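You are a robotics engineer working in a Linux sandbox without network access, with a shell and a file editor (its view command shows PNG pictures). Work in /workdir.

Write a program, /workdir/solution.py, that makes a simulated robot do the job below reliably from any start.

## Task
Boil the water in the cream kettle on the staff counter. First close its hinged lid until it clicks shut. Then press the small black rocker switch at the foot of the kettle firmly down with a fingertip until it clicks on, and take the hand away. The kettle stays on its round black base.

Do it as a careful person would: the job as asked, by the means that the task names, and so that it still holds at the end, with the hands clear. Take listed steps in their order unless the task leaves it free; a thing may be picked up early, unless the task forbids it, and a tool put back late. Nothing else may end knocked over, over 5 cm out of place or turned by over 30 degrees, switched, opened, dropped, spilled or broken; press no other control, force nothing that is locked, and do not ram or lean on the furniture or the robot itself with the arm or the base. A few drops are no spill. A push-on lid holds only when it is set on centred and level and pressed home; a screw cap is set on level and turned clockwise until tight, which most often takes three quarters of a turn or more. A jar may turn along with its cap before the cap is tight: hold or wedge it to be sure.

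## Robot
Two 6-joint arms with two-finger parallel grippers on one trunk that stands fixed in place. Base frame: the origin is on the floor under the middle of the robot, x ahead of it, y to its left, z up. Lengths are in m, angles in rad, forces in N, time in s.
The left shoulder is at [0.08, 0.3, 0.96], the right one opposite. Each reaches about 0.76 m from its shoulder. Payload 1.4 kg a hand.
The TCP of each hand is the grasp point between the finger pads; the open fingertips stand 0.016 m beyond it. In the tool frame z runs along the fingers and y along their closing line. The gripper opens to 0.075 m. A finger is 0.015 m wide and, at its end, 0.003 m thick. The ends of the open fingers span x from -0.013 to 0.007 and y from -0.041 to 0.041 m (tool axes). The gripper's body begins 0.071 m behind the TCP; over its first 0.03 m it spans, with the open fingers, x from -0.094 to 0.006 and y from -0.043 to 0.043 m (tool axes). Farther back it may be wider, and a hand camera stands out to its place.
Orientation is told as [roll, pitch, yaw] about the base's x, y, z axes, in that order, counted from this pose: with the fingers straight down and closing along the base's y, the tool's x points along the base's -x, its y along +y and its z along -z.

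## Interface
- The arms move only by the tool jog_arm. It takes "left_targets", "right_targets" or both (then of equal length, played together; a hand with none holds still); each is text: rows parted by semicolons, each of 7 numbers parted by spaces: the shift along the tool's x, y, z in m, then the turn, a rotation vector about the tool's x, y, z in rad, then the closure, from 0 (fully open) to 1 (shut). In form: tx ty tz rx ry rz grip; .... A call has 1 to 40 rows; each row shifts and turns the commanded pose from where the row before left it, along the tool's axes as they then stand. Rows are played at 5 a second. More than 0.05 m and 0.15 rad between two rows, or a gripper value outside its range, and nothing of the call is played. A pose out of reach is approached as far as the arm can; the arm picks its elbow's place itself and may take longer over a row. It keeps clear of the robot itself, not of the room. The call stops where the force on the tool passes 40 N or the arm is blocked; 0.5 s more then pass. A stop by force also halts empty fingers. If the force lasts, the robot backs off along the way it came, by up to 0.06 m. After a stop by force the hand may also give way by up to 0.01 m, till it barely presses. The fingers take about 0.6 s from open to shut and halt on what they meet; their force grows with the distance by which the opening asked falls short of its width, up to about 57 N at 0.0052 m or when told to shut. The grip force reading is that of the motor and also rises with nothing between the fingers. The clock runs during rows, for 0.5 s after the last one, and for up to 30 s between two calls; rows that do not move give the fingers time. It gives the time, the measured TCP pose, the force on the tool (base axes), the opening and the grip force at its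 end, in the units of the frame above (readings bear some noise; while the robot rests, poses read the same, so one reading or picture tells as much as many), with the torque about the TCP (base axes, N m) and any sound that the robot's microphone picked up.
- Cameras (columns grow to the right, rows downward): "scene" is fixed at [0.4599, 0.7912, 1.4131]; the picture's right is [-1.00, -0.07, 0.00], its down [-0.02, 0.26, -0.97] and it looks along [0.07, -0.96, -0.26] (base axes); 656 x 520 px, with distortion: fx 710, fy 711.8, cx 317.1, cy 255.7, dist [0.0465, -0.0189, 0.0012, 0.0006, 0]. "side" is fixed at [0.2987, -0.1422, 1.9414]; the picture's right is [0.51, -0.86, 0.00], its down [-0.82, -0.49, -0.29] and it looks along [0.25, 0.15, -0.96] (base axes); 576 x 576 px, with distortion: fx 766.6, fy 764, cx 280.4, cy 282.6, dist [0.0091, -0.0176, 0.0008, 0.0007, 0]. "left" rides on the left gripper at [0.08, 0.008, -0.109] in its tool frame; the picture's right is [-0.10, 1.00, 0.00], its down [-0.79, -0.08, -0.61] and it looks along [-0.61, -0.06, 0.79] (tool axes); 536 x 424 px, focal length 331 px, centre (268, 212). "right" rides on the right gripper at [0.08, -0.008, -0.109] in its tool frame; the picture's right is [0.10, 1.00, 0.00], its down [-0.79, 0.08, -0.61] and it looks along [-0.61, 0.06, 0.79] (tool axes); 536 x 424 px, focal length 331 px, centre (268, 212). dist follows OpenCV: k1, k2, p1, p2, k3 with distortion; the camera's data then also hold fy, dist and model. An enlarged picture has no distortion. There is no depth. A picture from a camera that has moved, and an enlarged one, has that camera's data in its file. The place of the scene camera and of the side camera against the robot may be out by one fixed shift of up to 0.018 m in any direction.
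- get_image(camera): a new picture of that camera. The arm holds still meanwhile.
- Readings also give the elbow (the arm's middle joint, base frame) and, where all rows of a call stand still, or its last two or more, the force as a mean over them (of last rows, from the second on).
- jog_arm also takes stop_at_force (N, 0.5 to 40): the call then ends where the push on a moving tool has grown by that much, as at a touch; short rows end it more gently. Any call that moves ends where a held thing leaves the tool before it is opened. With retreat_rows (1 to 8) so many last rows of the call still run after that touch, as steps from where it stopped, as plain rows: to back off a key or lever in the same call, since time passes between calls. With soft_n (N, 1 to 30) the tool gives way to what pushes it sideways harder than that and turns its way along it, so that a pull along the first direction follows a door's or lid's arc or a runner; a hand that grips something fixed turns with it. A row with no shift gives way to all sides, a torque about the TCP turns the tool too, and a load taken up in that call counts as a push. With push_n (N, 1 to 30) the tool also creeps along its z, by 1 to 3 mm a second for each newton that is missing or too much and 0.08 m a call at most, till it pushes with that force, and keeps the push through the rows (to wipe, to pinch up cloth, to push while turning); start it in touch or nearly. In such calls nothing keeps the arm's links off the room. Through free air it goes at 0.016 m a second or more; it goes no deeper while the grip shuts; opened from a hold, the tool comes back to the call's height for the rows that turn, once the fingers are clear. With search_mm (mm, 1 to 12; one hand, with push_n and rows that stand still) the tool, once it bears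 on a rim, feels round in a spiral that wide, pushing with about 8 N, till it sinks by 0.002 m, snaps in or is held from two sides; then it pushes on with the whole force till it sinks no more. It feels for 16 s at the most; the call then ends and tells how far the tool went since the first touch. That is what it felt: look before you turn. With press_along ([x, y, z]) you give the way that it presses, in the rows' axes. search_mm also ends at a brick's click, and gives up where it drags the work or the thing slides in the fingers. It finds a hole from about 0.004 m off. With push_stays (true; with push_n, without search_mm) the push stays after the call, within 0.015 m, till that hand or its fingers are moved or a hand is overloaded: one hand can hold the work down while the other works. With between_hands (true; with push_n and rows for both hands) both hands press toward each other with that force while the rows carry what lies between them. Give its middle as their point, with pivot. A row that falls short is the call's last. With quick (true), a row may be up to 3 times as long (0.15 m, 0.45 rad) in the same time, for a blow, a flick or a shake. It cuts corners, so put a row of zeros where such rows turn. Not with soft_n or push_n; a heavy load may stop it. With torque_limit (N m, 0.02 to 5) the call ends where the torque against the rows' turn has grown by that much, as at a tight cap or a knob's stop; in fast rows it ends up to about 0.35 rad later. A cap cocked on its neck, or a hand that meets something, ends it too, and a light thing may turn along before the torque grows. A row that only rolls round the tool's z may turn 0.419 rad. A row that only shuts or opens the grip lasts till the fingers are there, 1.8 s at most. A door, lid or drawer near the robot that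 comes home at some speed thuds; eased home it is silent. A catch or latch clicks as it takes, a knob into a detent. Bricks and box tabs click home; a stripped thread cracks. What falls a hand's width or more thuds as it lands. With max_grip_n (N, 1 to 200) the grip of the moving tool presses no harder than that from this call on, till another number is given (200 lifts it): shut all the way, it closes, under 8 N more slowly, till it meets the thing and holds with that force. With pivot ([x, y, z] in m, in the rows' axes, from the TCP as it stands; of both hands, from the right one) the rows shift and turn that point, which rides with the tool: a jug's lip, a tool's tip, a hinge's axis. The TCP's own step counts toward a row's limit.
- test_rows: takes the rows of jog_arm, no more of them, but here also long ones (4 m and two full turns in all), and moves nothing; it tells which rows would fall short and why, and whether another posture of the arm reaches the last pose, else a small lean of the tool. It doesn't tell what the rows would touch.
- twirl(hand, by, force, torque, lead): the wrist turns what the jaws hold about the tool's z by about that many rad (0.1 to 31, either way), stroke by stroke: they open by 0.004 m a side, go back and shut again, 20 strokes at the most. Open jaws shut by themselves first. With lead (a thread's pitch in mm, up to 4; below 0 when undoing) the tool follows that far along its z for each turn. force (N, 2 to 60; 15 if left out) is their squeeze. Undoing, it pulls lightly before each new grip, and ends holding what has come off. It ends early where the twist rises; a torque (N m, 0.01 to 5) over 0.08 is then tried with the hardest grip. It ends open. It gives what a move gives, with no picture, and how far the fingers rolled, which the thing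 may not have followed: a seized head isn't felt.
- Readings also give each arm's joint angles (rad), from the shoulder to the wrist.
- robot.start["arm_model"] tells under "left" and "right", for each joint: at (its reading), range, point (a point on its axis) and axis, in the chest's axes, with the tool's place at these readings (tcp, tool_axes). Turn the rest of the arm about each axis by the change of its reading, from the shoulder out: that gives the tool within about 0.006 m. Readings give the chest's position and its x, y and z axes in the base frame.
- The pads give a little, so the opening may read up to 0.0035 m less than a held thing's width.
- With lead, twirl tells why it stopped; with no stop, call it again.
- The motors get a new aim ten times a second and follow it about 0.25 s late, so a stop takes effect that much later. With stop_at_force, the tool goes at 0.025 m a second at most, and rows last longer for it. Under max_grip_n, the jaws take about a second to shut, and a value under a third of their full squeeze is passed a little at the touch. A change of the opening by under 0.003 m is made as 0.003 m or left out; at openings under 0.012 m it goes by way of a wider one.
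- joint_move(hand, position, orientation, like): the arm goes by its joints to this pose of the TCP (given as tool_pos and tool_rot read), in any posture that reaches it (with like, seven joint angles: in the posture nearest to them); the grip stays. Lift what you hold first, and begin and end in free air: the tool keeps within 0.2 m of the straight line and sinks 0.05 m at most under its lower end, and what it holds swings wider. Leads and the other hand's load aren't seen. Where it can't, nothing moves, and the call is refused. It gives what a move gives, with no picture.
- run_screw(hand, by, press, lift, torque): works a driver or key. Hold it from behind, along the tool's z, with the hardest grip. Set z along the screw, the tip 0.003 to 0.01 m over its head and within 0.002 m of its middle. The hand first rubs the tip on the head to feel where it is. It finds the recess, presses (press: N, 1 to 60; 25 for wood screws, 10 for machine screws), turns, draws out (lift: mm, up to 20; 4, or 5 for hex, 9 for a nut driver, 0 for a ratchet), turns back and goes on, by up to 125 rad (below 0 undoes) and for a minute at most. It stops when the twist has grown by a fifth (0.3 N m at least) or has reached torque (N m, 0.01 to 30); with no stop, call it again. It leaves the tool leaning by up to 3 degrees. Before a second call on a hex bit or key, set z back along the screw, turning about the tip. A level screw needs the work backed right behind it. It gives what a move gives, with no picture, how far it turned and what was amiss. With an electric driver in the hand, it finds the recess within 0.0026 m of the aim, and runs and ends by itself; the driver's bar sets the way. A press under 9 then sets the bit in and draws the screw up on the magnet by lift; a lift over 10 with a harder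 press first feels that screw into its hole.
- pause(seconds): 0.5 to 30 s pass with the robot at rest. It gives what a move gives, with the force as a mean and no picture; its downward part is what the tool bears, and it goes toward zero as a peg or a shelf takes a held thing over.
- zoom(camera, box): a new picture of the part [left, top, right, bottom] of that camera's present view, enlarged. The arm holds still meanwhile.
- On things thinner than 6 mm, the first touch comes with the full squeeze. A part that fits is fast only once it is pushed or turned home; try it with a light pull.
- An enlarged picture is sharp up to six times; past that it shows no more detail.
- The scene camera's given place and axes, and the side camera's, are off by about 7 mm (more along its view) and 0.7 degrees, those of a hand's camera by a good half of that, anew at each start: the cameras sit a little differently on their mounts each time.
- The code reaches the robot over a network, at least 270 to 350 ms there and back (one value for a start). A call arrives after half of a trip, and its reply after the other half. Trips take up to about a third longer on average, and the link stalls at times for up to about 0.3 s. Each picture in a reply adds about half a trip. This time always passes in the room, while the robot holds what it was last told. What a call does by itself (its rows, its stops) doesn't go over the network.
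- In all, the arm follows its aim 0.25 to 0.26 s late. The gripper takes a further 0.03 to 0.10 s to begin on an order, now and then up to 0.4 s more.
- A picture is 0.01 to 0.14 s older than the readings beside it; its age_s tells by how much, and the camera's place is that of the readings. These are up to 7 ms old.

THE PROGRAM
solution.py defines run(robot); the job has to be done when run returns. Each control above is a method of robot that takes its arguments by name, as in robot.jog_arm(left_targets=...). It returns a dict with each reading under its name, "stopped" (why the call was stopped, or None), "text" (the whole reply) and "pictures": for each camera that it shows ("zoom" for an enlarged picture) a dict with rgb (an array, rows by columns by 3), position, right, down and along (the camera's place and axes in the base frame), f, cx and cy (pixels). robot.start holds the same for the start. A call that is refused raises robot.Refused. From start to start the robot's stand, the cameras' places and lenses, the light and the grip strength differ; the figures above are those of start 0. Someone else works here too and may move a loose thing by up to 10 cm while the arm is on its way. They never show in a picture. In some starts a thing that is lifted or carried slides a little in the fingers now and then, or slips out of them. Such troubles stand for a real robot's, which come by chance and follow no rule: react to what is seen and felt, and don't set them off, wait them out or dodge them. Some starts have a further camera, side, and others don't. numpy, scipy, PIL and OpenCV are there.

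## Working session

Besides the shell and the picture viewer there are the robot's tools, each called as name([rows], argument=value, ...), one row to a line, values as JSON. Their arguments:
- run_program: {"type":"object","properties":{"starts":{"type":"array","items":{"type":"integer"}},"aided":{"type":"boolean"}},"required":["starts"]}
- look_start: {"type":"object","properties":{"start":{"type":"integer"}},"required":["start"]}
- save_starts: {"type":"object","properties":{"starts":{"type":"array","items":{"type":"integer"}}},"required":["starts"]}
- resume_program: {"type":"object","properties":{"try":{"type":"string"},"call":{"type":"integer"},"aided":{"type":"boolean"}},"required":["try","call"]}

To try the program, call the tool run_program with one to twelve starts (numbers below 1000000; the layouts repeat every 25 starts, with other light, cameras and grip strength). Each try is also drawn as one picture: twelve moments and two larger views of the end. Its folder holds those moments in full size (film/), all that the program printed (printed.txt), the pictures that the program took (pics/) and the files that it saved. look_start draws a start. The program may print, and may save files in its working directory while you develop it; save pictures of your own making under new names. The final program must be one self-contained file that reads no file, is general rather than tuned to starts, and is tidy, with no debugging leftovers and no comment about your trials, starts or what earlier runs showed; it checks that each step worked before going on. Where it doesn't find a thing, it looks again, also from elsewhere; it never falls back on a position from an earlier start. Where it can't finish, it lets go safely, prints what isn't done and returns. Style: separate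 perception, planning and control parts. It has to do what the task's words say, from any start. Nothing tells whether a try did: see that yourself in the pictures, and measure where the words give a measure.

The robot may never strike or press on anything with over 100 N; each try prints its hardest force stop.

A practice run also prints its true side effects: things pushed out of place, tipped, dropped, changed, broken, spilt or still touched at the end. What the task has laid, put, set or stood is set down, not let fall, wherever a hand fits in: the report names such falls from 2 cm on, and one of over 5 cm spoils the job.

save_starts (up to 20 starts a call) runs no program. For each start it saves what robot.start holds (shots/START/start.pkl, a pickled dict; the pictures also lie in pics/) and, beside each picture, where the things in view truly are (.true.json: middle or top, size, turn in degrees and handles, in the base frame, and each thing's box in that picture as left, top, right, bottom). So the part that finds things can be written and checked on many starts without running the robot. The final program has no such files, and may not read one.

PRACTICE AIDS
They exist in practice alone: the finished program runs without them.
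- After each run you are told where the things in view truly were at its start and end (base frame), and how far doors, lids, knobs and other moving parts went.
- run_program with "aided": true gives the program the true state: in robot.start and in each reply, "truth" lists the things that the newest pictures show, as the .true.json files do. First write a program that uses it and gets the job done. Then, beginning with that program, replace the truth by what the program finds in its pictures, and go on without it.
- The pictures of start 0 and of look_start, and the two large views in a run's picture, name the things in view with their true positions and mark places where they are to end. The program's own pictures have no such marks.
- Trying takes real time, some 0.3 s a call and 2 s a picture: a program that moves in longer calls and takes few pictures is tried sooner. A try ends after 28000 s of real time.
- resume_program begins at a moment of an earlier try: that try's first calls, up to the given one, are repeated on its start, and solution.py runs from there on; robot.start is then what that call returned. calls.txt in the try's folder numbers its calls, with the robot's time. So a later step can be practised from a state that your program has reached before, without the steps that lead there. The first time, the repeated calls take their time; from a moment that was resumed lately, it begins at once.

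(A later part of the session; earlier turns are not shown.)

View /workdir/pics/m.png

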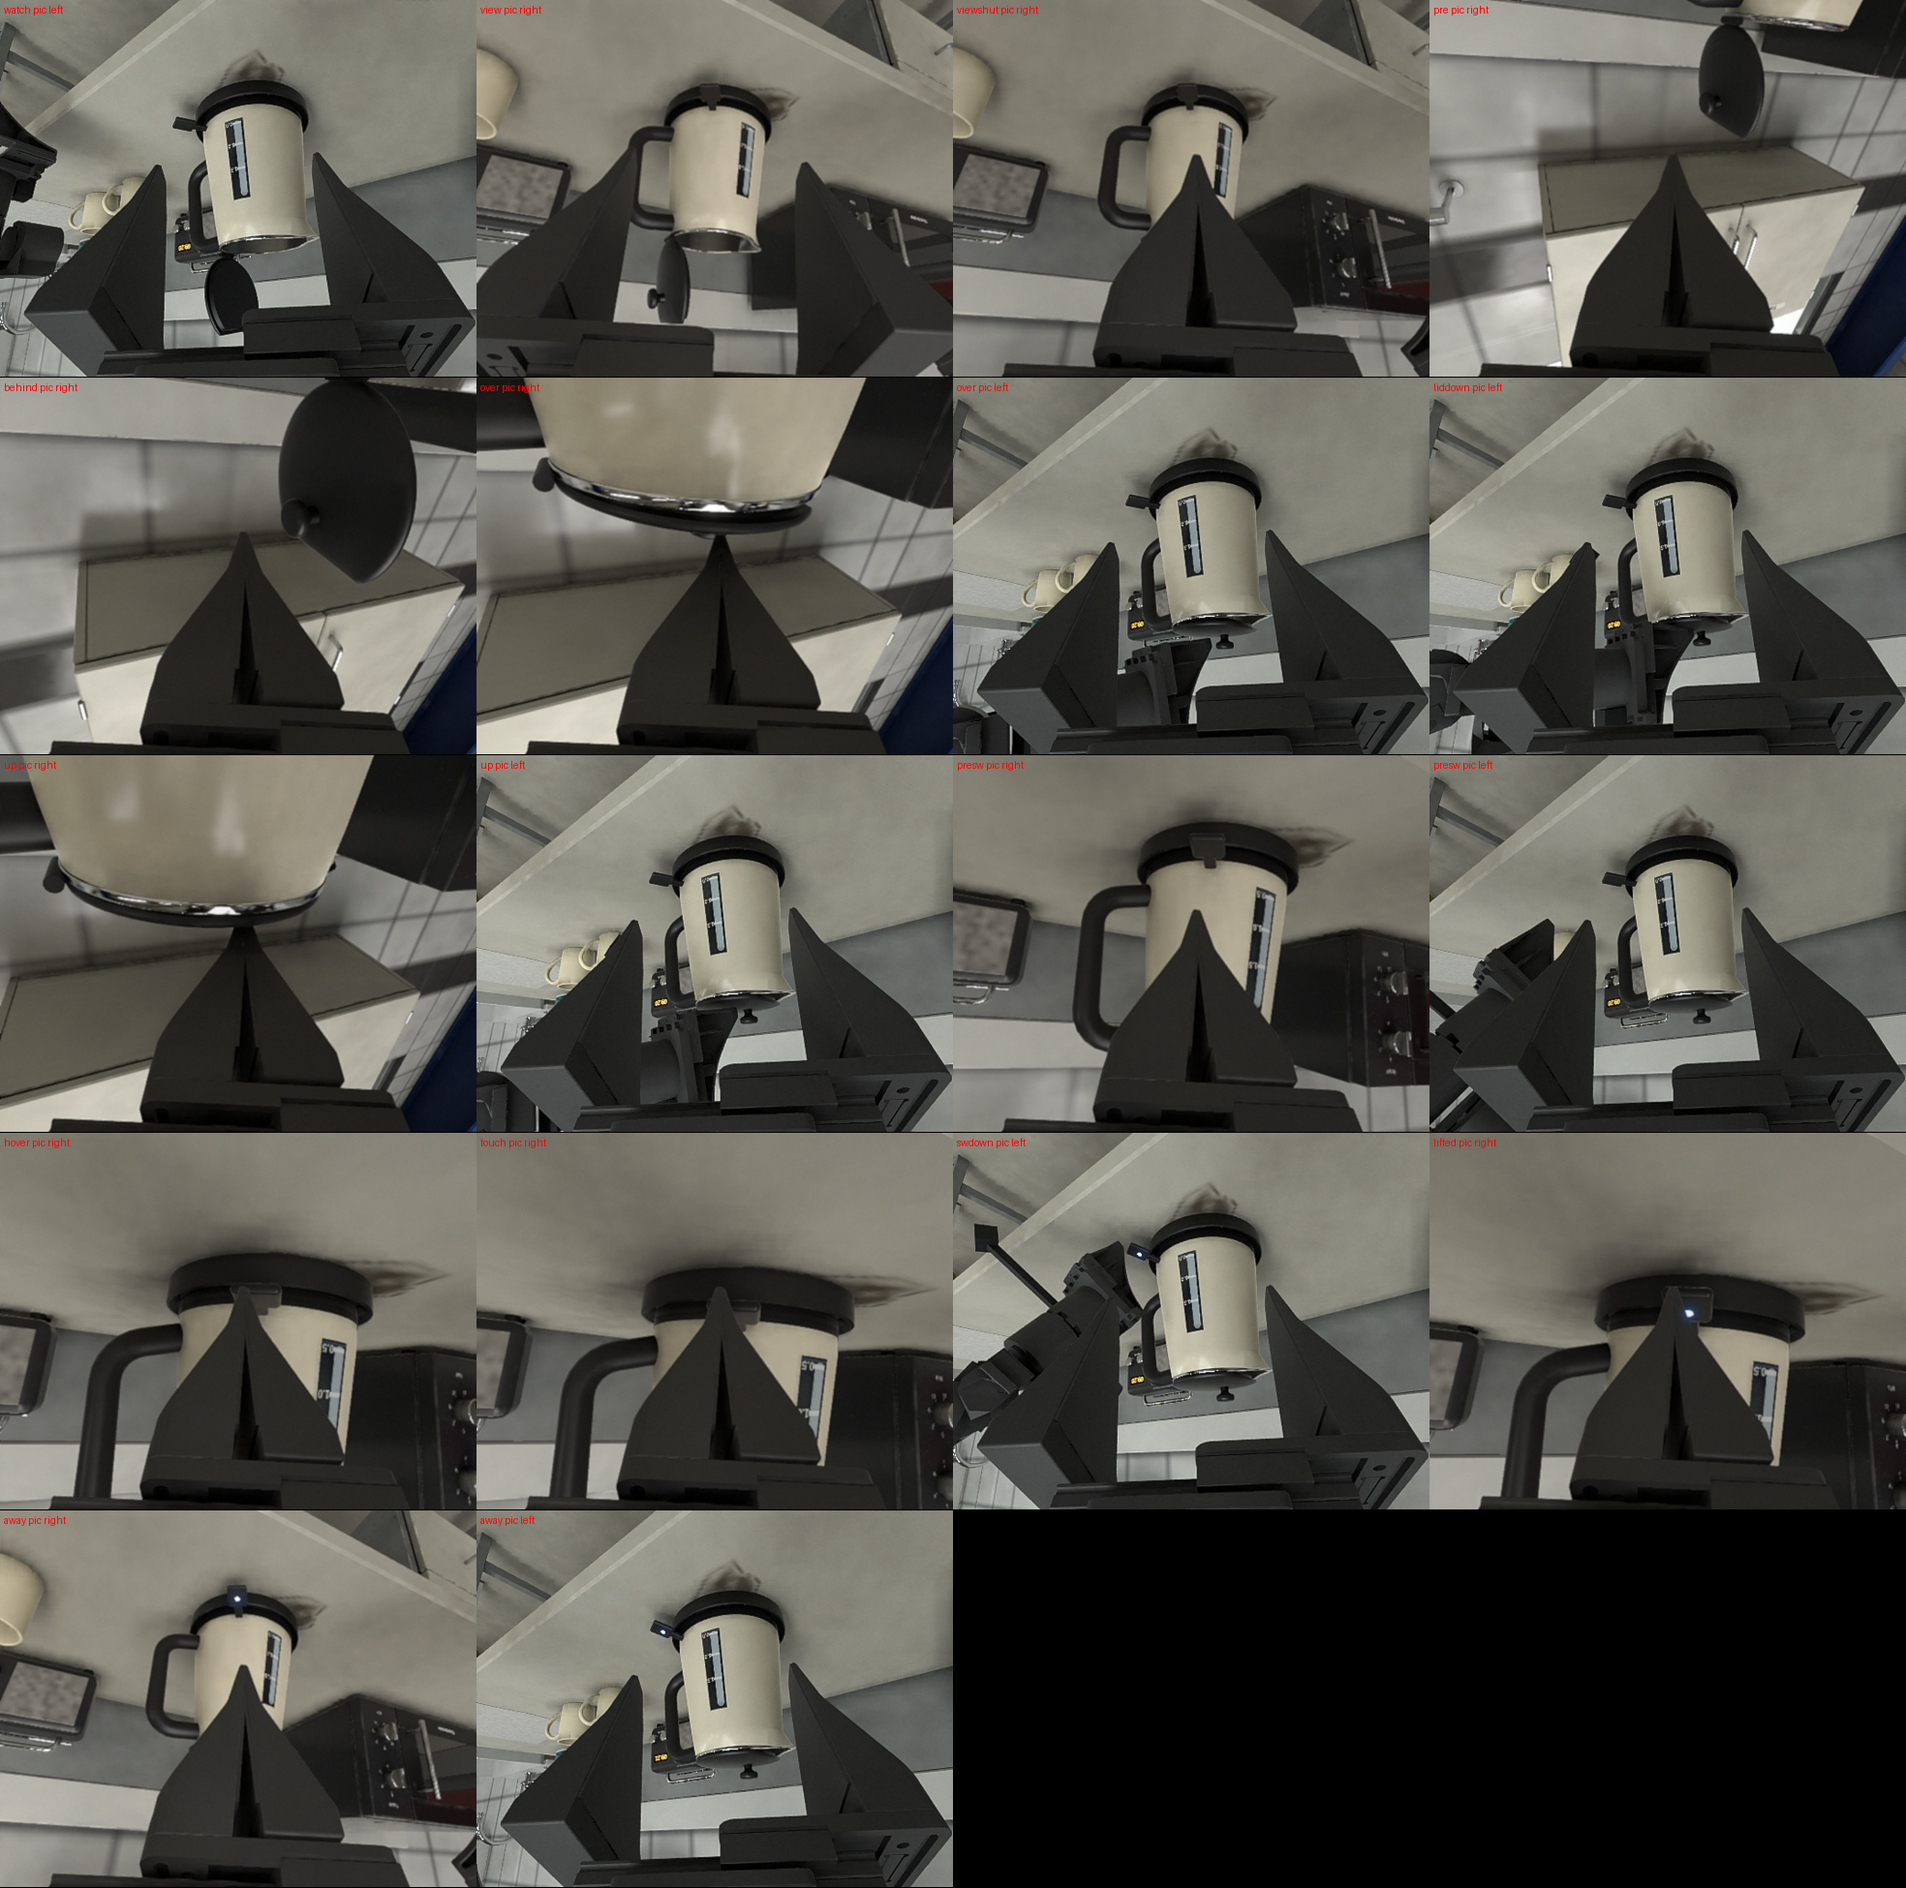

